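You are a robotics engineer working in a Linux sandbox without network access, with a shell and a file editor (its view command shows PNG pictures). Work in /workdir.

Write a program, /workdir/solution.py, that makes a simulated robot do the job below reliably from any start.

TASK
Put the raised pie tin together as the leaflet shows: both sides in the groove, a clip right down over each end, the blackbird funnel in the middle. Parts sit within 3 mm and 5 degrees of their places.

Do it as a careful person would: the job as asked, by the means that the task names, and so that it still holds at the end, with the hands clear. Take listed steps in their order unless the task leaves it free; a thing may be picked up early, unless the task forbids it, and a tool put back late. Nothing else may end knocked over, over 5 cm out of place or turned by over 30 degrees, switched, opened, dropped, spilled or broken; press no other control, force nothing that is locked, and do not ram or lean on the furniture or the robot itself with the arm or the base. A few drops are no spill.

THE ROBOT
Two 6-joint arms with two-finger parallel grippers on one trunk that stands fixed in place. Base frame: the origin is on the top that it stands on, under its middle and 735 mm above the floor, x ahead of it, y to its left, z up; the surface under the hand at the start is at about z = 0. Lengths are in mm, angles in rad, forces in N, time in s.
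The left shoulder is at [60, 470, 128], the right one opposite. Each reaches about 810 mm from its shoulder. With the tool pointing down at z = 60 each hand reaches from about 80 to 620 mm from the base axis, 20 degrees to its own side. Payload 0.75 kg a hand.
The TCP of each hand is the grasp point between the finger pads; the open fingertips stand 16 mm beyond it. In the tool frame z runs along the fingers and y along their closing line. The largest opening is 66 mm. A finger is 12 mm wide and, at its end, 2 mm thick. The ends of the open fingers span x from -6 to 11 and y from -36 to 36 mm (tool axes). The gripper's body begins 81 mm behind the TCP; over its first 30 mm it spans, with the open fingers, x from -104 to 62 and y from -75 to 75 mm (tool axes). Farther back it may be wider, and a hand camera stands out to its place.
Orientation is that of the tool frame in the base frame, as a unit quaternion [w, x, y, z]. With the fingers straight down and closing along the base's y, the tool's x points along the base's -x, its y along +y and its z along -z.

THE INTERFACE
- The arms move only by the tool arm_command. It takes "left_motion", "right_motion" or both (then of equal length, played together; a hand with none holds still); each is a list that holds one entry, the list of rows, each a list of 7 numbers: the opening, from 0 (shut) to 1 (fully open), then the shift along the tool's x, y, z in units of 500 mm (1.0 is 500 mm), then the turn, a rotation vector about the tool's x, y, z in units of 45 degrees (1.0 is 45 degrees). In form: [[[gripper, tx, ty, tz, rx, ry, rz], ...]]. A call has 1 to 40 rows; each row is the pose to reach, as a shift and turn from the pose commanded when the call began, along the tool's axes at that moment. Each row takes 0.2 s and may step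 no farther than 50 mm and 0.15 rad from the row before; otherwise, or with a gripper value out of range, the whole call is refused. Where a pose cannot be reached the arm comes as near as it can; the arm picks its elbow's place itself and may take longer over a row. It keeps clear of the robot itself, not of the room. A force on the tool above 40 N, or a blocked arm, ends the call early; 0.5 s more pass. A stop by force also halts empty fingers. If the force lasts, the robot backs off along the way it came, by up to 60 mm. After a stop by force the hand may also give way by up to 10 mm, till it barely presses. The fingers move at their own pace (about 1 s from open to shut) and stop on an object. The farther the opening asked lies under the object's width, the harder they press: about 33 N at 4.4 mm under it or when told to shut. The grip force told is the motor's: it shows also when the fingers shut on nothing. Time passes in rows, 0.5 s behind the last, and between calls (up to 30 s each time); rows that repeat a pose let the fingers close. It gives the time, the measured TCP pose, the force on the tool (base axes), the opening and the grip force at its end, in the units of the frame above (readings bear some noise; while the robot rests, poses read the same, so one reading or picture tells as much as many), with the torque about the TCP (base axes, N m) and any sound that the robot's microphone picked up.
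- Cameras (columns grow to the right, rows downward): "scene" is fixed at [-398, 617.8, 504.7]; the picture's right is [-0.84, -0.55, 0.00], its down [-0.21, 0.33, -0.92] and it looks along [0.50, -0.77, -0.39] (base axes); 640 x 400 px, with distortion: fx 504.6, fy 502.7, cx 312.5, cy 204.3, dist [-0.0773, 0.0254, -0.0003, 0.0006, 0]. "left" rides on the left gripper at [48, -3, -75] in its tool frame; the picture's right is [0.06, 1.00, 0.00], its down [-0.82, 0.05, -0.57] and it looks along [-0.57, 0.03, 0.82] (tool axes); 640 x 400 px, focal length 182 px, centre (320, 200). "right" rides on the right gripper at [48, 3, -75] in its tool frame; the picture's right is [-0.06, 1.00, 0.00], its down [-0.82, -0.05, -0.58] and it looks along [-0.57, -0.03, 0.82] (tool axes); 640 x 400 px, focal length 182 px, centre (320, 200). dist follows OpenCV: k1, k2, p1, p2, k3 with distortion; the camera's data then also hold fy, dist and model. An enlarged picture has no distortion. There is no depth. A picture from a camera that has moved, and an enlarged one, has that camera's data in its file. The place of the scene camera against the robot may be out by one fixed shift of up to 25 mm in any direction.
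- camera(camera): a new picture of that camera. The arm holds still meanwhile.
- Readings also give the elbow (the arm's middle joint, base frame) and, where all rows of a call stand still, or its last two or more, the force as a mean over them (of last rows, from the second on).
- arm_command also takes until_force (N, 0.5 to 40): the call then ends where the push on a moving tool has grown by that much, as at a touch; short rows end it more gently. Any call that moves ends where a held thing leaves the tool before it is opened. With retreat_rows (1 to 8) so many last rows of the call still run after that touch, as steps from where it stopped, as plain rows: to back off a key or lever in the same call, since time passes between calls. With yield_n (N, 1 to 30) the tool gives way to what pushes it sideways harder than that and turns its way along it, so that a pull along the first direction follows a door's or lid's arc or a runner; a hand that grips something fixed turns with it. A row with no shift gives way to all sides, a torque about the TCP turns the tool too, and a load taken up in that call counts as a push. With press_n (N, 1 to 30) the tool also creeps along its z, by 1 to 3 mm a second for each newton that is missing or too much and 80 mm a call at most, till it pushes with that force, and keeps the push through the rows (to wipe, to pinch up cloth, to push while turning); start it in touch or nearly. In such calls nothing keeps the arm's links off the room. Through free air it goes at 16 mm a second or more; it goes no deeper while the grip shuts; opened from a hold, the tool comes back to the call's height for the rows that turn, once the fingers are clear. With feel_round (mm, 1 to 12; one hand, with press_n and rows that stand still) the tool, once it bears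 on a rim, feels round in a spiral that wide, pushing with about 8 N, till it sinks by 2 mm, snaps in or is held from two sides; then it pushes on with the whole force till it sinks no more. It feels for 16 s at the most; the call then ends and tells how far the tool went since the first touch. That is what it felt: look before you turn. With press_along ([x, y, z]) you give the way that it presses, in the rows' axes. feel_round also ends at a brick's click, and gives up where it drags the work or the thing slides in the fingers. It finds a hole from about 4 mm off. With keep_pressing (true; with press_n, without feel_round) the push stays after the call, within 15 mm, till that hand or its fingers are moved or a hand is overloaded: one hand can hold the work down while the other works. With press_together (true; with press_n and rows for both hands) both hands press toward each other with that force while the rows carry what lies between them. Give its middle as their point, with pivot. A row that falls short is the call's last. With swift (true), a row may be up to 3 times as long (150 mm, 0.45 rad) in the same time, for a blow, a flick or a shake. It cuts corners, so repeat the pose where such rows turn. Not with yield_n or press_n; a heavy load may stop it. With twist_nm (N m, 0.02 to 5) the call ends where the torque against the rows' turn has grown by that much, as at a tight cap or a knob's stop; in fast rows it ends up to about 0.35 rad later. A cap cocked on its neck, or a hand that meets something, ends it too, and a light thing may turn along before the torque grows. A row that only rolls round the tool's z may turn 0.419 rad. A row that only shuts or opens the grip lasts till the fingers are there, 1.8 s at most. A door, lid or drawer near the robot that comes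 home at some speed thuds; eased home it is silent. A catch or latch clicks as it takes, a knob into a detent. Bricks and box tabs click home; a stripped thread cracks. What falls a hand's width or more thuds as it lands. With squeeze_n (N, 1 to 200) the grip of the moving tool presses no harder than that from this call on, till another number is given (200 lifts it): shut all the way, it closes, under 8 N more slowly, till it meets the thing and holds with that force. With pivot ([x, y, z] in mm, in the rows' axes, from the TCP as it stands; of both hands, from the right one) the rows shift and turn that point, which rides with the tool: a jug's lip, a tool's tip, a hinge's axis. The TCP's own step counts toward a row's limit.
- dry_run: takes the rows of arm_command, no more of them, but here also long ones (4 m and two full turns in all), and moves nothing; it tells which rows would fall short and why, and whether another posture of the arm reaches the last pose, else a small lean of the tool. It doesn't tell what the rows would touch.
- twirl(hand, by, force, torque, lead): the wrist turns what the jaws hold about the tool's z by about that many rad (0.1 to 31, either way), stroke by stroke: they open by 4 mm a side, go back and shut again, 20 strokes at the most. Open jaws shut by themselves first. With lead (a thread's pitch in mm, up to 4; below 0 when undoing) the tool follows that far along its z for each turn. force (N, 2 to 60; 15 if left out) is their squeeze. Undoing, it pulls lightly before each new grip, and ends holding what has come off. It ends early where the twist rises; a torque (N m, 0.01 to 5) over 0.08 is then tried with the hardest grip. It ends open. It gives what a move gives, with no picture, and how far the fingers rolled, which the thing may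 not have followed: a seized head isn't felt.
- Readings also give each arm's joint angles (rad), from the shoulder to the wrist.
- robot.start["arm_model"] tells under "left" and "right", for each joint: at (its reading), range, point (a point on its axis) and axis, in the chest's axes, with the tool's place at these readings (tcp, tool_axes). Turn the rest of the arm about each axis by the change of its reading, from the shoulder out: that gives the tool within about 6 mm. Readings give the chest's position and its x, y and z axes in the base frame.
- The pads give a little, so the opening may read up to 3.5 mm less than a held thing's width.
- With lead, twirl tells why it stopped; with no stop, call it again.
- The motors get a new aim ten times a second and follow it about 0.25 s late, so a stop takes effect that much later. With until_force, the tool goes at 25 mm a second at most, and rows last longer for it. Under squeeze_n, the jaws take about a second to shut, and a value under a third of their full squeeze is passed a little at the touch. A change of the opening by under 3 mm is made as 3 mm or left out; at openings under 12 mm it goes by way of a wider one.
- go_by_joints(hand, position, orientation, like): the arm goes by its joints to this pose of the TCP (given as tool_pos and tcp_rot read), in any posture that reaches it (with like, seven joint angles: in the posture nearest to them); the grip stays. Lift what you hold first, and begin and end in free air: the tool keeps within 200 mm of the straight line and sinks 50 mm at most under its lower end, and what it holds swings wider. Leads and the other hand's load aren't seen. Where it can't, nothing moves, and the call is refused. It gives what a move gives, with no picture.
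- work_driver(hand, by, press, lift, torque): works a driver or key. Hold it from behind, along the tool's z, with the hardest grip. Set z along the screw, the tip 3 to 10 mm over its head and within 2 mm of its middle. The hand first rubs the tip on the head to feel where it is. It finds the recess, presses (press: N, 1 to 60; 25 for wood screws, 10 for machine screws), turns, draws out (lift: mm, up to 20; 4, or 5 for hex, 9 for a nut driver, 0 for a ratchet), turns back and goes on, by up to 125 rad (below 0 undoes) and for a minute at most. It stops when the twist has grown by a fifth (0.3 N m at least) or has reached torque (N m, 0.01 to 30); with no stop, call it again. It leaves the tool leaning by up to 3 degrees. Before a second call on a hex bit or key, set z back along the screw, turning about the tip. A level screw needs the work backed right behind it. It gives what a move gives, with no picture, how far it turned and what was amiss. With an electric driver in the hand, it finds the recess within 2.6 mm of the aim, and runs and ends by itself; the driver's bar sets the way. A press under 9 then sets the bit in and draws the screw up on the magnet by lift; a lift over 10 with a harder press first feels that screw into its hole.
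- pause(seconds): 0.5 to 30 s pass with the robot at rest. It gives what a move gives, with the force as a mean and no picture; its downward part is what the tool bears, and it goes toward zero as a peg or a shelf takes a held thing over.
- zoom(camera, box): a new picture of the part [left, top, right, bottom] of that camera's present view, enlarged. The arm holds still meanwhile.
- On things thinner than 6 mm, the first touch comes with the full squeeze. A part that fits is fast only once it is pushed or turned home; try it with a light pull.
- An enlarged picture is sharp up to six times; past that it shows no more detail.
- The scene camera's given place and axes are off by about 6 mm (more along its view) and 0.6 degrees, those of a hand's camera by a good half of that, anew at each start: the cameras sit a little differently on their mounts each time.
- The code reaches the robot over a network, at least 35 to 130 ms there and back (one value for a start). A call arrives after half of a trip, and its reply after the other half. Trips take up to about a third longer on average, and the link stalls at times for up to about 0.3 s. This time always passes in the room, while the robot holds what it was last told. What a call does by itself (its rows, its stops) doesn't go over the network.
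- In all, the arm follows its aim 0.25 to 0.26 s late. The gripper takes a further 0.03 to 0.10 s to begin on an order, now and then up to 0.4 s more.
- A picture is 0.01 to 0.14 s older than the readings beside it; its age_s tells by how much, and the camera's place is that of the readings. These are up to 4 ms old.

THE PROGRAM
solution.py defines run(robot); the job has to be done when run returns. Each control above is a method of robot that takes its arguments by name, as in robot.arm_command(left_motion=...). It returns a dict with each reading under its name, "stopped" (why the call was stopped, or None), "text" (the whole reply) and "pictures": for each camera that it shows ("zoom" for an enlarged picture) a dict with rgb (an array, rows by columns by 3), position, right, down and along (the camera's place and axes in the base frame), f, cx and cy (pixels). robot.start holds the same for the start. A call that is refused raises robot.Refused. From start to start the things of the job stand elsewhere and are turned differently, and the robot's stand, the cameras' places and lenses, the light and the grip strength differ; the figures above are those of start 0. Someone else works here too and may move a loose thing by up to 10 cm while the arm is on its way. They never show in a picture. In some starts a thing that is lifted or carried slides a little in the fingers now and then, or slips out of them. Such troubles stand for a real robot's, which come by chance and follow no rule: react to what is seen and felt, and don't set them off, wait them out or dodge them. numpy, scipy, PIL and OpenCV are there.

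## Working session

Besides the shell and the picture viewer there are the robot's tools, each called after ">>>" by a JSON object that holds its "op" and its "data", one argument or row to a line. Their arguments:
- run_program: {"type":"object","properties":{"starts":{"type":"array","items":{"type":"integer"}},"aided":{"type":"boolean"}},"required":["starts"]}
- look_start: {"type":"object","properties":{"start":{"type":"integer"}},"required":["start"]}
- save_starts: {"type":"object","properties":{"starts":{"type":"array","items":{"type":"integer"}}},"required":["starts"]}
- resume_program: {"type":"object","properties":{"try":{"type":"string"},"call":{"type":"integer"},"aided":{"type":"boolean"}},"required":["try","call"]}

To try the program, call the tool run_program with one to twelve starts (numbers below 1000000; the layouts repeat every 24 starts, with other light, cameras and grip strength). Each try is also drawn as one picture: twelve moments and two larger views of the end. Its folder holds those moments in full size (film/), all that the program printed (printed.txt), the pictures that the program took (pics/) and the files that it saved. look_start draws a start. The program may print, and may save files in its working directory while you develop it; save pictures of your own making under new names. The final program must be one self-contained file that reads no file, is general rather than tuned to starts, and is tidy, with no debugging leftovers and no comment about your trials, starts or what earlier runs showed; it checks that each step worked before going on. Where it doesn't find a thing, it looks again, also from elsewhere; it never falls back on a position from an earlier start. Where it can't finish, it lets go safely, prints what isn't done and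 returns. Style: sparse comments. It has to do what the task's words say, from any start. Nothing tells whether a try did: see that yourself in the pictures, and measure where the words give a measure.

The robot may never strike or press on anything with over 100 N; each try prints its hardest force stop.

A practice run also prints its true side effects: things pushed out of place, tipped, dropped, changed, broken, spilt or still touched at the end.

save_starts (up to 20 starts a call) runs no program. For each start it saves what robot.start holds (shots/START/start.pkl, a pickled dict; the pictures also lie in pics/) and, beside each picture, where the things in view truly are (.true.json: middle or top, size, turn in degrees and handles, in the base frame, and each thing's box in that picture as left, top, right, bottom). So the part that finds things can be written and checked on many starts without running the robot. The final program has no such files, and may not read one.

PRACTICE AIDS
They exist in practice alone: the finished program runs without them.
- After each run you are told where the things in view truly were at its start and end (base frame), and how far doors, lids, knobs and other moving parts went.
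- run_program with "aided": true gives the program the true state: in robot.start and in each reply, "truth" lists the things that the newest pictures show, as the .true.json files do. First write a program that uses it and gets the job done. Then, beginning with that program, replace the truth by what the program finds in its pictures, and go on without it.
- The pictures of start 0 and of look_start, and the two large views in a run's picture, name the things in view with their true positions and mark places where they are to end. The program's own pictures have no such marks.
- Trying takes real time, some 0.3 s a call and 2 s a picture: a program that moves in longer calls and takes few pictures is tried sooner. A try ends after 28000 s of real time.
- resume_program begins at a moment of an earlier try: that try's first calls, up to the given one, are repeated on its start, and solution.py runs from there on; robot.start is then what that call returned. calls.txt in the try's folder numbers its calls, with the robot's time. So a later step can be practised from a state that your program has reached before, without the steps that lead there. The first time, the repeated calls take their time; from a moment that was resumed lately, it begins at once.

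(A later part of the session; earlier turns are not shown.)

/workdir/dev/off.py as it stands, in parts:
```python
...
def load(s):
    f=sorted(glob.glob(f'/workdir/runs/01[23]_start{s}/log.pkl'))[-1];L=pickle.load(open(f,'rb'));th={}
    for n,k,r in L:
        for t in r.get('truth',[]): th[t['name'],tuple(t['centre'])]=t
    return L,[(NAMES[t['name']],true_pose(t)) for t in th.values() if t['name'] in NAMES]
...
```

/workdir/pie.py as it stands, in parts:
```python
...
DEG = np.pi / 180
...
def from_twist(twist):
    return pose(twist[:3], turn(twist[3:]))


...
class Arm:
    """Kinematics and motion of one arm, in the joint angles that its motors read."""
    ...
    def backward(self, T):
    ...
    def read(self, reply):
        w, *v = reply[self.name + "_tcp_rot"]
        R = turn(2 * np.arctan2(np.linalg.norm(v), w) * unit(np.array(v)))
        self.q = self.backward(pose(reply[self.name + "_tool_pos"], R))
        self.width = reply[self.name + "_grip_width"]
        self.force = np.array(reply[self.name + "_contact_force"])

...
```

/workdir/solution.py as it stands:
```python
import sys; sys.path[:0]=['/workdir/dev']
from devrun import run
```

```bash
cd /workdir && cat src/p7.py; cat dev/devrun.py; cat dev/tr.sh; ls runs | tail -20
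```

```text
# ---------------------------------------------------------------- planning

ROOM = np.array([[-200, -620, 0], [590, 620, 1000]])
ROOF = 130.0
TRAVEL_GAP = 18.0


def raised(T, height):
    return pose(height * Z) @ T


def backed(T, height=ROOF):
    """A tool pose drawn back along its fingers till their tips are at this height."""
    return T @ pose(min(0, (apply(T, 16 * Z)[2] - height) / max(-T[2, 2], 0.5)) * Z)


def stance(hand, position, yaw, pitch):
    """Joints for a pose that is mirrored between the hands; angles in degrees."""
    R = rot_z(-hand.side * yaw * DEG) @ rot_y(pitch * DEG) @ DOWN
    return hand.backward(pose(np.multiply(position, [1, hand.side, 1]), R))


def home(hand):
    return stance(hand, (270, 400, 230), 10, 0)


def reachable(hand, poses, jump=0.6):
    """Joints for a row of tool poses, or None if one is out of reach or the wrist flips."""
    path = []
    for T in poses:
        path.append(hand.joints(T))
        if path[-1] is None or np.abs(path[-1] - path[-2:][0]).max() > jump:
            return None
    return path


def straight(hand, start, goal):
    count = int(distance(start, goal) / 12 + np.linalg.norm(to_twist(inverse(start) @ goal)[3:]) / 0.1) + 1
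    return reachable(hand, (between(start, goal, (k + 1) / count) for k in range(count)))


def find_way(start, goal, scale, rounds, rng, free, bounds=None):
    """Free states from start to goal, by two random trees and short cuts, or None."""
    low, high = np.minimum(start, goal) - 0.45 * scale, np.maximum(start, goal) + 0.45 * scale
    for axis, limits in (bounds or {}).items():
        low[axis], high[axis] = limits

    def leg(a, b):
        return list(np.linspace(a, b, int(20 * np.linalg.norm((b - a) / scale)) + 2)[1:])

    def grow(tree, target):
        way = min(tree, key=lambda way: np.linalg.norm((way[-1] - target) / scale))
        tree.append(way + list(itertools.takewhile(free, leg(way[-1], target))))
        return tree[-1][-1]

    trees = [[[start]], [[goal]]]
    for k in range(rounds):
        reached = grow(trees[k % 2], rng.uniform(low, high) if k else goal)
        if np.array_equal(grow(trees[1 - k % 2], reached), reached):
            way = trees[0][-1] + trees[1][-1][-2::-1]
            for _ in range(40 if k else 0):
                a, b = np.sort(rng.choice(len(way), 2, replace=False))
                if all(free(state) for state in leg(way[a], way[b])[:-1]):
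                    way[a + 1:b + 1] = leg(way[a], way[b])
            return way
    return None


class Space:
    """The room that a hand has, with what it holds."""

    def __init__(self, scene, hand, without=(), alone=False):
        self.hand, self.rng = hand, scene.rng
        self.solids = scene.solids(hand.held, *without)
        self.other = scene.other(hand).bodies()[-1 if alone else 0:]
        self.load = [(hand.held.body, hand.held.link.pose())] if hand.held else []

    def clearance(self, q, opening=None, floor=0.0):
        parts = self.hand.bodies(q, opening)
        front = parts[:4] + [(body, parts[2][1] @ T) for body, T in self.load]
        points = np.vstack([apply(T, body.corners) for body, T in front + parts[4:5]])
        return min((points - ROOM[0] - floor * Z).min(), (ROOM[1] - points).min(), gap(front, parts[5:]) - 8,
                   gap(front + parts[4:6], self.other) - 15, gap(front + parts[4:6], self.solids))

    def test(self, goal, floor):
        """A test of joints for their distance from things, which may be less near the start and the goal."""
        ends = [(self.hand.forward(q), self.clearance(q, floor=floor)) for q in (self.hand.q, goal)]

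        def free(q):
            return q is not None and self.clearance(q, floor=floor) >= min(
                TRAVEL_GAP, *(clear - 2 + 0.1 * distance(self.hand.forward(q), end) for end, clear in ends))
        return free

    def route(self, goal, rounds=150):
        """A path that stays above everything loose, or None."""
        free = self.test(goal, 0 if self.load else ROOF - TRAVEL_GAP - 5)
        return find_way(self.hand.q, goal, np.array([1, 1.2, 1.6, 3, 2.5, 4]), rounds, self.rng,
                        lambda q: np.array_equal(q, q.clip(LOWEST - 0.05, HIGHEST + 0.05)) and free(q))

    def carry(self, goal):
        """A path that keeps the load upright, and low if it can, or None."""
        hand, grasp, free = self.hand, inverse(self.load[0][1]), self.test(goal, 0)
        ends = [hand.tool(q) @ self.load[0][1] for q in (hand.q, goal)]
        start, end = (np.array([*T[:3, 3], heading(T)]) for T in ends)
        rolled = goal - hand.q
        end[3] += 2 * np.pi * round((rolled[0] - rolled[5] + start[3] - end[3]) / (2 * np.pi))

        def joints(state):
            return hand.joints(pose(state[:3], rot_z(state[3])) @ grasp)

        for headroom in (20, 135):
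            way = find_way(start, end, np.array([400, 400, 250, 4]), 150, self.rng,
                           lambda state: free(joints(state)), {2: (36, max(start[2], end[2], 30) + headroom)})
            if way is not None:
                return [joints(state) for state in way[:-1]] + [goal]
        return self.route(goal)


class Handling:
    """How one kind of part is taken and where it belongs on the base."""

    def __init__(self, grips, leans, places, points, entry, lift, openings, aside=0.0):
        self.grasps = [(pose(point, rot_z(yaw * DEG) @ DOWN @ rot_y(lean * DEG)), cost + (lean / 25) ** 2)
                       for point, yaw, cost in grips for lean in np.unique([leans, np.negative(leans)])]
        self.places, self.points, self.lift, self.aside = places, np.array(points, float), lift, aside
        self.entry, self.hover = entry, entry + 11
        self.approach, self.release = openings

    def staging(self, place):
        return raised(place, self.hover) @ pose(self.aside * Y)


def wall_point(angle):
    return WALL_RADIUS * rot_z(angle * DEG) @ Y + [0, -ARC_CENTRE, SIDE_HEIGHT - 3]


def turned(position):
    return [pose(position, rot_z(angle)) for angle in (0, np.pi)]


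# Each place lists the poses that fill it.
HANDLING = {
    FUNNEL: Handling([((0, 0, 38), yaw, 0) for yaw in range(0, 360, 15)], (0, 10, 20, 30, 40),
                     [turned(ISLAND_TOP * Z)], [(0, 0, 0)], entry=6, lift=26, openings=(58, 52)),
    SIDE: Handling([(wall_point(a), a + flip, abs(a) / 10) for a in (0, -15, 15, -30, 30) for flip in (0, 180)],
                   (0, 8, 16, 24, 32), [[T] for T in turned(GROOVE_FLOOR * Z)],
                   [(-75, 8, 0), (0, 48, 0), (75, 8, 0)], entry=7, lift=23, openings=(28, 14), aside=25),
    CLIP: Handling([((0, 0, 61), yaw, 0) for yaw in (0, 180)] + [((0, 0, 70), yaw, 1) for yaw in (90, 270)],
                   (0, 8, 16, 24, 30, 36, 42),
                   [turned((x, 0, GROOVE_FLOOR + SIDE_HEIGHT - SLOT_DEPTH)) for x in (-CLIP_PLACE, CLIP_PLACE)],
                   [(0, 0, 0)], entry=SLOT_DEPTH, lift=66, openings=(36, 30)),
}


def plan_transfer(scene, things, places):
    """The best (hand, thing, grasp, place) for one of the things and one of the poses on the base."""
    handling, options = HANDLING[things[0].body], []
    for hand, (grasp, cost) in itertools.product(scene.hands, handling.grasps):
        sources = [(thing, reachable(hand, [backed(T @ grasp), T @ grasp, raised(T @ grasp, handling.lift)], 1.5))
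                   for thing in things for T in [thing.pose()]]
        targets = [(place, reachable(hand, [backed(T @ grasp), T @ grasp, raised(T @ grasp, handling.hover),
                                            raised(handling.staging(T) @ grasp, 14)], 1.5))
                   for place in places for T in [scene.base.pose() @ place]]
        for (thing, take), (place, give) in itertools.product(sources, targets):
            if take and give:
                slack = min((np.array(take + give) - LOWEST).min(), (HIGHEST - np.array(take + give)).min())
                total = cost + 0.4 / (slack + 0.1) + 0.2 * np.abs(take[1] - give[1]) @ [4, 2, 2, 1, 1, 1]
                options.append((total, hand, thing, grasp, place, take, give))
    best, least = None, np.inf
    for total, hand, thing, grasp, place, take, give in sorted(options, key=lambda option: option[0]):
        if total > least:
            break
        space = Space(scene, hand, [thing], alone=True)
        clear = min(space.clearance(take[0], FULL_OPENING) - 5, *(space.clearance(q, handling.approach) for q in take[1:]))
        if clear > 3:
            tight = min(space.clearance(q, handling.release) for q in give)
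            total += 12 / clear + 6 / (max(tight, 0) + 1)
            if tight > 0.5 and total < least:
                best, least = (hand, thing, grasp, place), total
    return best


def doubt(covariance, points):
    """The largest standard deviation among a body's points."""
    moves = np.array([adjoint(pose(-point))[:3] for point in points])
    return np.sqrt(np.einsum("nij,jk,nik->n", moves, covariance, moves).max())


def viewpoints(scene, hand, target):
    """Joints from which a hand's camera looks at the target, between its fingers or past them."""
    yield hand.q
    for azimuth, slope, reach, slant in itertools.product(range(0, 360, 20), (22, 35, 50), (230, 330, 450), (12, 45)):
        facing = rot_z((azimuth + scene.rng.uniform(0, 20)) * DEG)
        eye = target - reach * facing @ rot_y(slope * DEG) @ X
        R = facing @ rot_y((slope + slant - 90) * DEG) @ DOWN
        q = hand.joints(pose(eye - R @ hand.mount.pose()[:3, 3], R))
        if q is not None:
            yield q


def foresee(scene, hand, q, things, focus):
    """The equations that a picture from these joints should give."""
    chain = [Stance(hand, q), hand.drift, hand.mount]
    to_camera = inverse(chain_pose(chain))
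    corner, size = framing(apply(to_camera, focus))
    f, rows = FOCUS * FRAME[0] / size[0], [np.zeros((1, len(scene.graph.covariance)))]
    robot = hand.bodies(q)[:2] + scene.other(hand).bodies()

    def covers(points):
        pixels = points[:, :2] / np.maximum(points[:, 2:], 1) * FOCUS + FRAME / 2 - corner
        return ((pixels > 0) & (pixels < size)).all(1)

    for thing in things:
        T, slopes = scene.graph.relative(chain, thing.chain())
        edges = visible_edges(thing.body, T, [(b, to_camera @ B) for b, B in robot + scene.solids(thing)], covers)
        if len(edges) >= 20:
            points, _, J = edge_geometry(edges, T, f)
            rows.append(condense(J, np.zeros(len(J)), 0.6 * edge_weights(f / points[:, 2]), T)[0] @ slopes)
    return np.vstack(rows)


def plan_view(scene, hand, origin, thing, points, things, focus, avoid=()):
    """A path to where a picture tells most about the thing's points, as seen from the origin."""
    space, graph, options = Space(scene, hand), scene.graph, []
    J = graph.relative(origin.chain(), thing.chain())[1]
    spread_out = graph.covariance @ J.T
    for q in viewpoints(scene, hand, focus.mean(0)):
        fresh = all(distance(hand.forward(q), hand.forward(old)) > 50 for old in avoid)
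        if fresh and space.clearance(q, floor=ROOF - 25) > 22:
            H = foresee(scene, hand, q, things, focus)
            gained = H @ spread_out
            left = J @ spread_out - gained.T @ np.linalg.solve(H @ graph.covariance @ H.T + np.eye(len(H)), gained)
            options.append((doubt(left, points) * (1 + 0.03 * np.abs(q - hand.q).sum()), q))
    for _, q in sorted(options, key=lambda option: option[0])[:6]:
        path = space.route(q, 40)
        if path is not None:
            return path
    return None
"""solution.py for development: logs calls, draws every match."""
import sys,os,traceback,time; os.environ['OPENBLAS_NUM_THREADS']='1'; sys.path[:0]=['/workdir','/workdir/dev']
import pie,numpy as np,cv2
from wrap import Log
from off import draw
np.set_printoptions(precision=1,suppress=True,linewidth=170)
def run(robot,main=None):
    r=Log(robot);os.makedirs('fits',exist_ok=True);f=open('trace.txt','w');t0=time.time()
    notes=[]
    def rep(*w): print(f'{r.n:3}',*w,*notes[-6:],file=f,flush=True);notes.clear()
    pie.report=rep
    mt=pie.Scene.match_thing;fits=[]
    names={id(v):k for k,v in vars(pie).items() if isinstance(v,pie.Body)};names.update({id(v):f'FINGERS[{k}]' for k,v in pie.FINGERS.items()})
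    def match_thing(s,p,t):
        m=mt(s,p,t)
        if m.in_view and r.n>16:
            T,C=s.graph.predict(p.chain,t.chain());I=pie.inverse(p.pose())
            bl=[(names[id(b)],B) for b,B in p.robot()+[(b,I@B) for b,B in s.solids(t)]]
            fits.append((r.n,t.name,m.T,m.edges['point'],m.agreeing,m.good,m.surprise,(names[id(t.body)],T,C,bl,p.hand.tint)))
            if t.name!='base' or m.share<.85: notes.append(f'{t.name[:2]}{m.count}/{len(m.edges)}s{m.surprise:.0f}')
        return m
    pie.Scene.match_thing=match_thing
    try: (main or pie.run)(r)
    except Exception: traceback.print_exc(file=f);print(traceback.format_exc().splitlines()[-1])
    finally:
        pie.Scene.match_thing=mt
        r.save();import pickle;pickle.dump(fits,open('fits.pkl','wb'));os.rmdir('fits');rep('real',round(time.time()-t0),'cpu',round(time.process_time()),{k:(len(v),round(sum(v))) for k,v in r.t.items()})
#!/bin/sh
# tr.sh RUN from to
awk -v a=${2:-0} -v b=${3:-9999} '$1+0>=a && $1+0<=b && $1 ~ /^[0-9]+$/' /workdir/runs/$1*/trace.txt | grep -v -e ' sigma' | sed 's/   */ /g; s/look //; s/True/T/g; s/False/F/g; s/ [a-z]*\( holder\)\?:None//g; s/clip holder/holder/' | awk '$2=="settle"{print $1,$2,$3;next}{print}' | cut -c1-160
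012_start33
012_start34
012_start35
013_start36
013_start37
013_start38
013_start39
013_start40
013_start41
013_start42
013_start43
013_start44
013_start45
013_start46
013_start47
014_start2
015_start16
015_start2
015_start9
r014_start2
```

```bash
cd /workdir && ls runs/015_start2; awk '$1+0>=195 && $1+0<=262' runs/015_start2/trace.txt | cut -c1-200; cat dev/wrap.py; cat dev/replay.py
```

```text
calls.txt
film
film.png
fits.pkl
log.pkl
pics
printed.txt
solution.py
trace.txt
200    look right 955 base:True side:None side:None clip:True cl28/32s3
200    sigma 0.91
202    look left 1052 base:True side:True side:True clip:True si21/37s1 si29/40s1 si28/28s2 cl27/58s2 cl53/54s1
202    sigma 1.34
205    look left 789 base:None side:True side:True clip:True si8/55s0 si19/26s2 si34/41s1 si28/33s1 cl50/51s1
205    sigma 0.6
205    result [-0.7 -0.6  0.7 -0.1  0.  -5.5]
205 clip right [ 0.  0. 61.] 8
208    wide base:True clip holder:False side:True side:True funnel:True clip:True clip:True si32/45s0 fu25/36s2 fu33/39s1 cl34/43s1 cl49/49s1 cl51/55s2
209    look right 1047 clip holder:True clip:True cl36/36s4 cl49/49s2
209    sigma 0.77
219    settle 8 [[0.2, 3.2, -3.8]]
220    look right 628 clip:True cl77/77s3
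221    gripped 11.2 [ 4.3 -1.1 -8.2  0.   0.   0. ]
222    lifted 11.2 [-0.4  0.6 -4.1]
223    look right 610 clip holder:True clip:True cl12/22s1 cl12/22s0 cl58/62s1
226    look right 615 base:True side:None side:None clip:True cl61/62s0
226    sigma 1.02
228    look left 1084 base:None side:True side:True clip:True si36/36s5 si44/50s1 si19/26s2 si23/31s1 cl44/47s2
228    sigma 0.71
230    look left 1084 base:None side:True side:False clip:True si13/20s1 si15/20s1 si7/25s2 si8/22s1 cl82/88s1
230    sigma 0.63
238    settle 8 [[-1.6, -4.9, -4.7]]
239    look right 608 base:True side:None side:None clip:True cl51/60s0
239    sigma 0.55
241    look left 1086 base:None side:True side:False clip:True si19/24s2 si22/28s0 si11/28s2 si16/31s1 cl55/80s2 cl75/78s1
241    sigma 2.28
243    look left 1084 base:None side:True side:True clip:True si31/44s2 si35/46s0 si18/30s2 si22/29s0 cl23/29s1 cl25/27s1
243    sigma 0.87
245    look left 1084 base:None side:True side:False clip:True si30/45s2 si25/27s0 si6/20s3 cl24/27s2
245    sigma 0.8
245    before [-1.5  5.4 45.9  1.  -0.   0. ] [-3.9 -5.5 -2.6]
253    settle 8 [[-0.2, -3.1, -0.4]]
254    down [-1.5 -4.  15.8 -1.1  0.7  0.2] [-4.5 -7.2 27.1]
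259    look right 1008 base:True side:None side:None clip:False cl7/38s2 cl9/36s2
259    sigma 3.85
261    look left 785 base:None side:True side:True clip:False si24/35s1 si31/50s3 si20/30s1 si21/30s0 cl10/78s1 cl11/78s1
261    sigma 3.85
import pickle,sys,time
class Log:
    def __init__(s,r): s._r=r;s.start=r.start;s.Refused=r.Refused;s.log=[('start',{},dict(r.start))];s.n=0;s.t={}
    def __getattr__(s,name):
        f=getattr(s._r,name)
        def g(**k):
            t=time.time();r=f(**k);s.n+=1;s.t[name]=s.t.get(name,[])+[time.time()-t];s.log.append((name,k,dict(r)));return r
        return g
    def save(s): pickle.dump(s.log,open('log.pkl','wb'))
"""replay.py RUN: runs the current code on a run's logged replies (until the calls differ in kind)"""
import sys,os,glob,pickle;sys.path[:0]=['/workdir/dev']
import devrun
d=sorted(glob.glob('/workdir/runs/'+sys.argv[1]+'*'))[-1];L=pickle.load(open(d+'/log.pkl','rb'))
class R:
    Refused=KeyError
    def __init__(s): s.start=L[0][2];s.k=0
    def __getattr__(s,n):
        def f(**k):
            s.k+=1;assert L[s.k][0]==n,(s.k,n);return L[s.k][2]
        return f
o='/workdir/runs/r'+os.path.basename(d);os.makedirs(o,exist_ok=True);os.chdir(o);devrun.run(R())
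```

```bash
cd /workdir && cat > dev/jl.py <<'E'
"""jl.py RUN a b hand: commanded vs reached joints per arm_command"""
import sys,glob,pickle;sys.path[:0]=['/workdir','/workdir/dev']
import numpy as np,pie
from pie import *
np.set_printoptions(precision=1,suppress=True,linewidth=200)
d=sorted(glob.glob('/workdir/runs/'+sys.argv[1]+'*'))[0];L=pickle.load(open(d+'/log.pkl','rb'))
a,b,name=int(sys.argv[2]),int(sys.argv[3]),sys.argv[4]
class R: start=L[0][2]
A=Arm(R,name);aim=A.aim
for n,(f,k,r) in enumerate(L):
    if f=='arm_command' and name+'_motion' in k:
        row=np.array(k[name+'_motion'][0][-1]);q0=A.q
        aim=aim@from_twist(np.r_[row[1:4]*500,row[4:]*45*DEG]);A.read(r)
        if a<=n<=b: print(n,len(k[name+'_motion'][0]),'q',(A.q/DEG).round(0),'dq',(A.q-q0)*1000,'cmd-q',(A.backward(aim)-A.q)*1000,A.force,r['stopped'] or '')
E
python dev/jl.py 015_start2 205 256 right
```

```text
207 21 q [ 90.  -3. 115.   4.  75.  30.] dq [  328.   -364.9   478.5   -92.8    70.7 -1180.3] cmd-q [-10.7  10.4 -56.7   2.7  79.8 -31.5] [0.9 5.3 0.8] 
210 4 q [ 90.  -3. 115.   5.  75.  30.] dq [ 0.  -0.8  1.9  1.1 -3.   0.5] cmd-q [-10.8  11.2 -58.6   1.6  82.8 -32. ] [0.6 5.  0.7] 
211 9 q [ 89.   2. 122.   6.  63.  29.] dq [ -10.6   78.8  126.8   24.5 -208.4  -22.6] cmd-q [-17.1   9.  -41.9  -0.4  78.  -23.6] [-0.6  0.9  2.5] 
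212 7 q [ 89.   2. 123.   6.  62.  29.] dq [  3.2   1.5  12.7  -3.6 -22.4  10.6] cmd-q [ -5.6  -4.8 -57.   -5.4  82.3 -17.7] [ 0.7 -1.  -2.5] 
213 8 q [ 89.   1. 122.   5.  62.  29.] dq [ 2.2 -5.3 -5.2 -5.6  5.9 -7.6] cmd-q [ -7.9  -4.2 -57.   -1.5  81.1 -26.1] [ 0.5 -0.7 -3.4] 
214 8 q [ 89.   1. 122.   5.  62.  29.] dq [-2.4 -3.2 -0.4 -2.8 -0.2  3.7] cmd-q [-17.7  -3.7 -60.5   0.7  84.9 -14.7] [-0.7  0.3 -4.5] 
215 8 q [ 89.   1. 122.   6.  63.  30.] dq [-0.3 -0.7 -3.2  5.5  3.8  8.9] cmd-q [-17.4  -4.6 -60.5   1.5  84.2 -23.7] [-0.7  0.  -3.6] 
216 8 q [ 89.   1. 122.   6.  63.  29.] dq [ 4.2  0.2 -5.1 -0.4  4.9 -5.9] cmd-q [ -9.4  -6.4 -58.1   2.6  82.1 -32.2] [ 0.6 -0.1 -4.2] 
217 7 q [ 89.   1. 122.   6.  63.  29.] dq [-0.8 -3.7 -0.4  0.6 -4.6 -3.8] cmd-q [-21.5  -3.7 -60.4   1.4  89.3 -29. ] [-0.9  1.  -4.1] 
218 8 q [ 89.   1. 122.   5.  63.  29.] dq [-2.8 -0.7 -3.6 -0.9  8.9 -0. ] cmd-q [-19.4  -3.4 -59.3   2.2  82.8 -28.9] [ 0.4 -0.3 -3.3] 
219 7 q [ 89.   1. 122.   6.  63.  29.] dq [-1.4 -0.3 -1.8  2.8  1.6 -2.6] cmd-q [-18.1  -3.4 -59.8  -0.7  83.5 -26.3] [-0.2 -0.3 -3.7] 
221 4 q [ 89.   1. 121.   5.  63.  29.] dq [ 0.8 -1.4 -3.6 -7.1  3.3  3. ] cmd-q [-18.9  -2.  -56.2   6.5  80.2 -29.2] [-0.2 -1.1 -0.2] 
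222 13 q [ 89.  -6. 116.   5.  74.  30.] dq [  -3.  -111.   -94.3   -8.6  180.1   23.1] cmd-q [-18.3   8.3 -73.8  -1.2  78.6 -20.7] [-0.4  0.6 -4.1] 
224 40 q [ 56.  19.  82.  -6.  78. -96.] dq [ -577.8   421.4  -594.2  -186.7    76.5 -2213.9] cmd-q [ 21.9  23.  -86.9 -22.9  71.3   2.1] [ 5.2  6.6 -0.1] 
225 1 q [ 56.  19.  82.  -6.  78. -96.] dq [ 0.2 -0.2  0.3 -0.  -0.1  0.2] cmd-q [ 21.7  23.2 -87.2 -22.9  71.4   1.9] [ 4.7  6.9 -0.2] 
231 8 q [ 57.  19.  83.  -6.  77. -95.] dq [ 16.7  11.5  18.1   0.2 -25.1  21.4] cmd-q [  14.9   49.  -107.9  -15.    81.8   -8.4] [-4.  -6.  -1.1] 
232 8 q [ 57.  20.  83.  -6.  77. -96.] dq [ -0.3   9.9  -8.1   5.2   7.8 -11.9] cmd-q [  15.6   45.4 -105.7  -18.4   79.8  -15.3] [-3.7 -6.7 -2.1] 
233 7 q [ 57.  20.  82.  -6.  77. -96.] dq [ 0.4  1.7 -2.2  0.   0.6  0.4] cmd-q [  15.6   48.1 -107.6  -18.4   83.3  -15.6] [-3.2 -5.5 -1. ] 
234 7 q [ 57.  20.  83.  -6.  77. -96.] dq [ 0.4  1.7  1.5 -0.1 -3.2 -1.3] cmd-q [  15.4   49.8 -112.5  -18.3   89.9  -14.4] [-3.  -5.9 -2. ] 
235 7 q [ 57.  20.  82.  -6.  78. -96.] dq [ -0.1   9.6 -13.2   0.6  14.3  -1.1] cmd-q [  15.5   43.2 -102.2  -18.9   78.4  -13.3] [-4.2 -6.2 -1.7] 
236 6 q [ 57.  21.  82.  -6.  78. -96.] dq [ 0.6  0.4 -3.6 -0.5  5.4  4.3] cmd-q [  14.9   44.1 -101.1  -24.8   75.7   -3.5] [-3.8 -7.3 -1.5] 
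237 6 q [ 57.  21.  82.  -6.  78. -96.] dq [ 0.8  0.8 -1.4 -1.9  0.2  3.1] cmd-q [  14.1   44.4 -102.2  -22.9   78.    -6.6] [-3.8 -5.9 -1.4] 
238 6 q [ 57.  21.  81.  -6.  78. -96.] dq [-3.2  2.8 -1.6 -1.4  2.1 -4.9] cmd-q [   5.1   42.5 -103.2  -22.2   78.4  -15.4] [-3.9 -5.5 -2.6] 
246 6 q [ 57.  20.  82.  -6.  78. -95.] dq [  5.6 -10.2   4.1  -2.4  -4.4  12.4] cmd-q [  14.5   22.6 -101.1  -12.9   75.5  -11.8] [-0.1  0.7 -3.4] 
247 6 q [ 57.  21.  81.  -6.  78. -95.] dq [-3.1  7.5 -4.2  5.1  0.  -6. ] cmd-q [  4.8  43.5 -99.8 -17.1  77.7 -21.1] [-4.6 -6.5 -2.2] 
248 5 q [ 57.  21.  81.  -6.  78. -96.] dq [ 2.2  2.1 -4.4  1.3  4.6 -6.7] cmd-q [ 14.9  41.5 -97.2 -17.8  75.  -15.5] [-1.  -2.1 -0.7] 
249 5 q [ 57.  21.  81.  -6.  78. -95.] dq [ 0.4 -1.1  1.4 -0.6 -4.4  6.6] cmd-q [  14.4   42.5 -100.8  -17.2   80.6   -8.2] [-0.6 -1.8  0.4] 
250 5 q [ 57.  21.  81.  -6.  78. -96.] dq [-3.2 -0.  -1.7  0.7  5.8 -3.7] cmd-q [   5.7   42.5 -101.6  -18.4   77.   -17.9] [-2.2 -3.5 -1.2] 
251 5 q [ 57.  21.  81.  -6.  78. -96.] dq [ 3.1  0.8 -1.9  0.6 -0.6 -1. ] cmd-q [  14.9   41.7 -101.5  -18.5   78.4  -17.2] [-1.6 -4.2 -1.6] 
252 5 q [ 57.  21.  81.  -6.  78. -96.] dq [-3.4  0.6 -0.8 -0.7  1.8 -3.4] cmd-q [   6.5   41.1 -103.1  -24.7   77.8  -13.5] [-4.2 -4.7 -2. ] 
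253 5 q [ 57.  20.  81.  -6.  78. -96.] dq [ 0.2 -6.9 -2.6 -3.6  1.9  0.3] cmd-q [  18.8   21.9 -102.   -20.5   76.5   -1.1] [ 0.6  1.2 -3.4] 
254 18 q [ 57.  22.  85.  -7.  71. -95.] dq [   5.4   33.6   74.2  -12.5 -130.5   23. ] cmd-q [ 11.2  67.1 -51.3 -15.1  43.4  -2.2] [-4.5 -7.2 27.1] 
255 4 q [ 57.  23.  85.  -7.  69. -94.] dq [ -0.5   5.4  -0.2  -5.5 -29.6   7.5] cmd-q [ 11.7  61.8 -51.1  -9.6  73.   -9.7] [-1.3 -2.1 19. ] 
256 5 q [ 57.  23.  85.  -7.  70. -94.] dq [-0.3 -0.2 -5.4  1.7  8.1 -1.7] cmd-q [ 13.3  16.7 -95.  -15.7  75.8  -8.4] [-1.4 -1.2 -3.3] 
```

```bash
cd /workdir && python dev/jl.py 015_start2 0 208 right | awk '{print}' | sed 's/dq.*cmd-q/cmd-q/' | cut -c1-130 | awk 'NR%3==0' | head -60; grep -i -c "reach" runs/015_start2/calls.txt; head -5 runs/015_start2/calls.txt
```

```text
13 20 q [ 43.  -9.  92.  10. 107.  44.] cmd-q [ -6.1 -20.8   5.6   1.5  -6.6   4.6] [3.1 4.3 2.4] 
36 29 q [  27.   -3.  129.   68.   60. -112.] cmd-q [  5.3   0.1   2.8  18.   -5.2 -17.7] [ 1.4 -0.4  2.2] 
41 40 q [ 36.  20.  72.   8.  90. -96.] cmd-q [ -5.5  -0.8 -23.7   6.9   3.1 -11. ] [-6.5 -4.7 -1.9] 
63 40 q [ 84.  -5.  98.  -6.  73. 100.] cmd-q [  4.4  -4.5   5.3  -9.9 -10.8   6.4] [0.  0.7 2.8] 
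69 23 q [ 47. -15. 122.   1.  73.  13.] cmd-q [ 3.4 -9.2 -3.3 -1.  -4.5  2.6] [3.4 2.4 0.8] 
74 6 q [ 46.  -9. 131.   1.  57.  13.] cmd-q [-7.7  7.2 -4.1  4.4 -5.5  3.5] [0.6 1.3 2.9] 
79 40 q [  54.    8.  106.   -0.   67. -126.] cmd-q [  2.9  -1.6 -21.5   2.    0.8 -13.4] [-2.1 -5.6 -1. ] 
89 6 q [ 64.  13. 100.   1.  66. -91.] cmd-q [ -7.   -6.7  -0.8  -4.8 -12.3  -6.2] [-0.7 -0.3  0.8] 
99 7 q [ 64.  14.  99.   1.  68. -91.] cmd-q [ -8.   -3.3 -19.2   3.7  -0.4 -12.4] [-3.1 -5.2 -1.2] 
102 3 q [ 64.  15. 100.   1.  66. -92.] cmd-q [  4.   -1.1   7.8  -5.8 -16.5  -3.5] [ 0.1  1.5 10.9] 
105 5 q [ 64.  15.  99.   1.  66. -92.] cmd-q [  2.9 -26.5 -14.   -0.3  -2.9  -5.1] [-0.1 -1.1 -3.2] 
113 31 q [ 18. -26. 115.  -0.  91.   8.] cmd-q [-8.2 -7.3  0.7  2.1 -8.1  5.1] [3.6 1.9 2.4] 
130 15 q [  16.   20.   95.   53.   90. -118.] cmd-q [ -7.2  -0.   -5.1   9.8   4.9 -15.6] [0.2 0.9 2.1] 
161 33 q [85.  7. 98.  4. 83. 25.] cmd-q [  7.8 -25.3   3.6  -3.9  -6.1   8. ] [0.8 6.9 1.1] 
166 6 q [ 85.   9. 109.   4.  70.  25.] cmd-q [-6.6 -3.4  2.3 -3.4 -7.1  4.7] [-1.3  0.2  1. ] 
171 28 q [ 72.  22.  76.   9.  83. 101.] cmd-q [ -7.5  -7.1 -15.4  -0.3  -4.    5.3] [-2.5 -7.3 -2.3] 
180 4 q [ 72.  22.  77.   9.  81. 100.] cmd-q [  4.8 -30.5   0.2  -3.   -5.1   0.3] [3.3 8.6 0.4] 
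183 4 q [ 72.  21.  77.   9.  81. 100.] cmd-q [ -5.9 -28.5  -0.3   1.6 -10.3 -14.5] [ 0.8  4.9 -0.5] 
186 3 q [72. 24. 84. 10. 71. 98.] cmd-q [  6.1   0.3   7.4  -2.1  -9.4 -11.4] [1.5 0.9 9. ] 
189 3 q [72. 24. 84. 10. 70. 98.] cmd-q [  5.2   7.8  11.2  -4.9  -8.8 -12.2] [ 1.8  1.9 14.7] 
192 3 q [72. 24. 85. 10. 70. 98.] cmd-q [  4.5  17.8  14.9  -4.9 -14.2 -14.3] [ 0.6  1.2 19.2] 
195 4 q [72. 23. 85. 10. 69. 98.] cmd-q [  4.5  24.7  18.6  -4.6 -22.8 -14. ] [-1.  -4.8 -0.7] 
199 4 q [71. 18. 87. 10. 71. 98.] cmd-q [ -2.7  19.8 -90.5 -11.4  80.7   5.2] [-0.1  2.2 -3. ] 
0
1 3.6 s arm_command
2 3.7 s camera
3 6.5 s arm_command
4 6.6 s camera
5 11.0 s arm_command
```

```bash
cd /workdir && python dev/jl.py 015_start2 192 200 right; python - <<'E'
import pickle,numpy as np
np.set_printoptions(precision=3,suppress=True,linewidth=200)
L=pickle.load(open('/workdir/runs/015_start2/log.pkl','rb'))
for n in (196,197,198,199):
    f,k,r=L[n];print(n,f,r['time_s'],r['right_tool_pos'],r['right_grip_width'],r['stopped']);print(r['text'][:300].replace('\n',' | '))
    if 'right_motion' in k: print(np.array(k['right_motion'][0])[[0,-1]]*[1,500,500,500,45,45,45])
E
```

```text
192 3 q [72. 24. 85. 10. 70. 98.] dq [ 0.  -2.2  4.1  0.5 -5.9  1.1] cmd-q [  4.5  17.8  14.9  -4.9 -14.2 -14.3] [ 0.6  1.2 19.2] 
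193 3 q [72. 23. 85. 10. 69. 98.] dq [ 0.1 -1.5  2.6  0.6 -4.9 -2.6] cmd-q [  4.5  21.7  15.6  -5.2 -14.9 -12.7] [ 1.1 -0.4 19.9] 
194 3 q [72. 23. 85. 10. 69. 98.] dq [ 0.  -0.9  1.6  0.5 -4.7 -0.6] cmd-q [  4.4  25.   17.2  -5.4 -15.7 -13.2] [ 0.6 -1.4 21.3] 
195 4 q [72. 23. 85. 10. 69. 98.] dq [-0.1  0.3 -1.4 -0.8  7.1  0.8] cmd-q [  4.5  24.7  18.6  -4.6 -22.8 -14. ] [-1.  -4.8 -0.7] 
197 5 q [72. 23. 89. 10. 65. 98.] dq [ -0.4   0.5  65.7   4.9 -83.9  -6.3] cmd-q [  5.    9.2 -59.   -9.4  71.5  -7.7] [2.  5.3 0. ] 
198 12 q [71. 18. 87. 10. 71. 98.] dq [-23.4 -93.9 -22.8  -4.7 117.   -0.4] cmd-q [ -2.6  17.7 -92.  -15.2  79.9   4.7] [-0.4  0.4 -4. ] 
199 4 q [71. 18. 87. 10. 71. 98.] dq [ 0.1 -2.1 -1.5 -3.8 -0.8 -0.5] cmd-q [ -2.7  19.8 -90.5 -11.4  80.7   5.2] [-0.1  2.2 -3. ] 
196 pause 433.5 [172.4, -14.7, 88.2] 30.4 None
time_s: 433.5 | left_tool_pos: [83.0, 89.3, 163.2] | left_tcp_rot: [0.16, 0.366, 0.912, -0.096] | left_contact_force: [1.0, 1.1, 0.7] | left_mean force: [0.25, 0.99, 0.3] | left_moment: [0.04, -0.02, -0.02] | left_grip_width: 65.7 | left_finger_force: 0.1 | left_joint angles: [1.635, -0.082, 0.0, 1.932, -0.284, 1.0
197 arm_command 435.1 [171.8, -17.8, 69.5] 30.4 None
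time_s: 435.1 | left_tool_pos: [83.0, 89.3, 163.2] | left_tcp_rot: [0.16, 0.366, 0.912, -0.096] | left_contact_force: [-0.4, 0.7, -0.1] | left_mean force: [0.34, 0.62, 0.69] | left_moment: [0.03, -0.05, -0.02] | left_grip_width: 65.7 | left_finger_force: 0.1 | left_joint angles: [1.635, -0.082, 0.0, 1.932, -0.284, 
[[  0.455   1.868   2.116  -8.322  -0.899   0.198  -0.198]
 [  0.455   2.224   2.111 -10.098  -0.895   0.215  -0.246]]
198 arm_command 438.1 [177.3, -33.0, 118.0] 30.4 None
time_s: 438.1 | left_tool_pos: [83.0, 89.2, 163.1] | left_tcp_rot: [0.16, 0.366, 0.912, -0.096] | left_contact_force: [0.1, 1.3, -0.3] | left_mean force: [-0.17, 0.53, 0.26] | left_moment: [0.03, 0.0, 0.0] | left_grip_width: 65.7 | left_finger_force: 0.1 | left_joint angles: [1.635, -0.082, 0.0, 1.932, -0.284, 1.01
[[  0.455  -8.312  -2.557  17.112  -1.144  -0.138   1.04 ]
 [  0.455  -6.969  -3.917 -57.027  -1.112  -0.095   0.995]]
199 arm_command 439.9 [178.1, -32.7, 119.3] 66.0 None
time_s: 439.9 | left_tool_pos: [82.9, 89.2, 162.8] | left_tcp_rot: [0.16, 0.366, 0.912, -0.096] | left_contact_force: [0.0, 1.1, 0.3] | left_mean force: [0.3, 0.65, 0.06] | left_moment: [0.05, -0.03, -0.02] | left_grip_width: 65.7 | left_finger_force: 0.2 | left_joint angles: [1.635, -0.082, 0.0, 1.932, -0.284, 1.0
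[[1. 0. 0. 0. 0. 0. 0.]
 [1. 0. 0. 0. 0. 0. 0.]]
```

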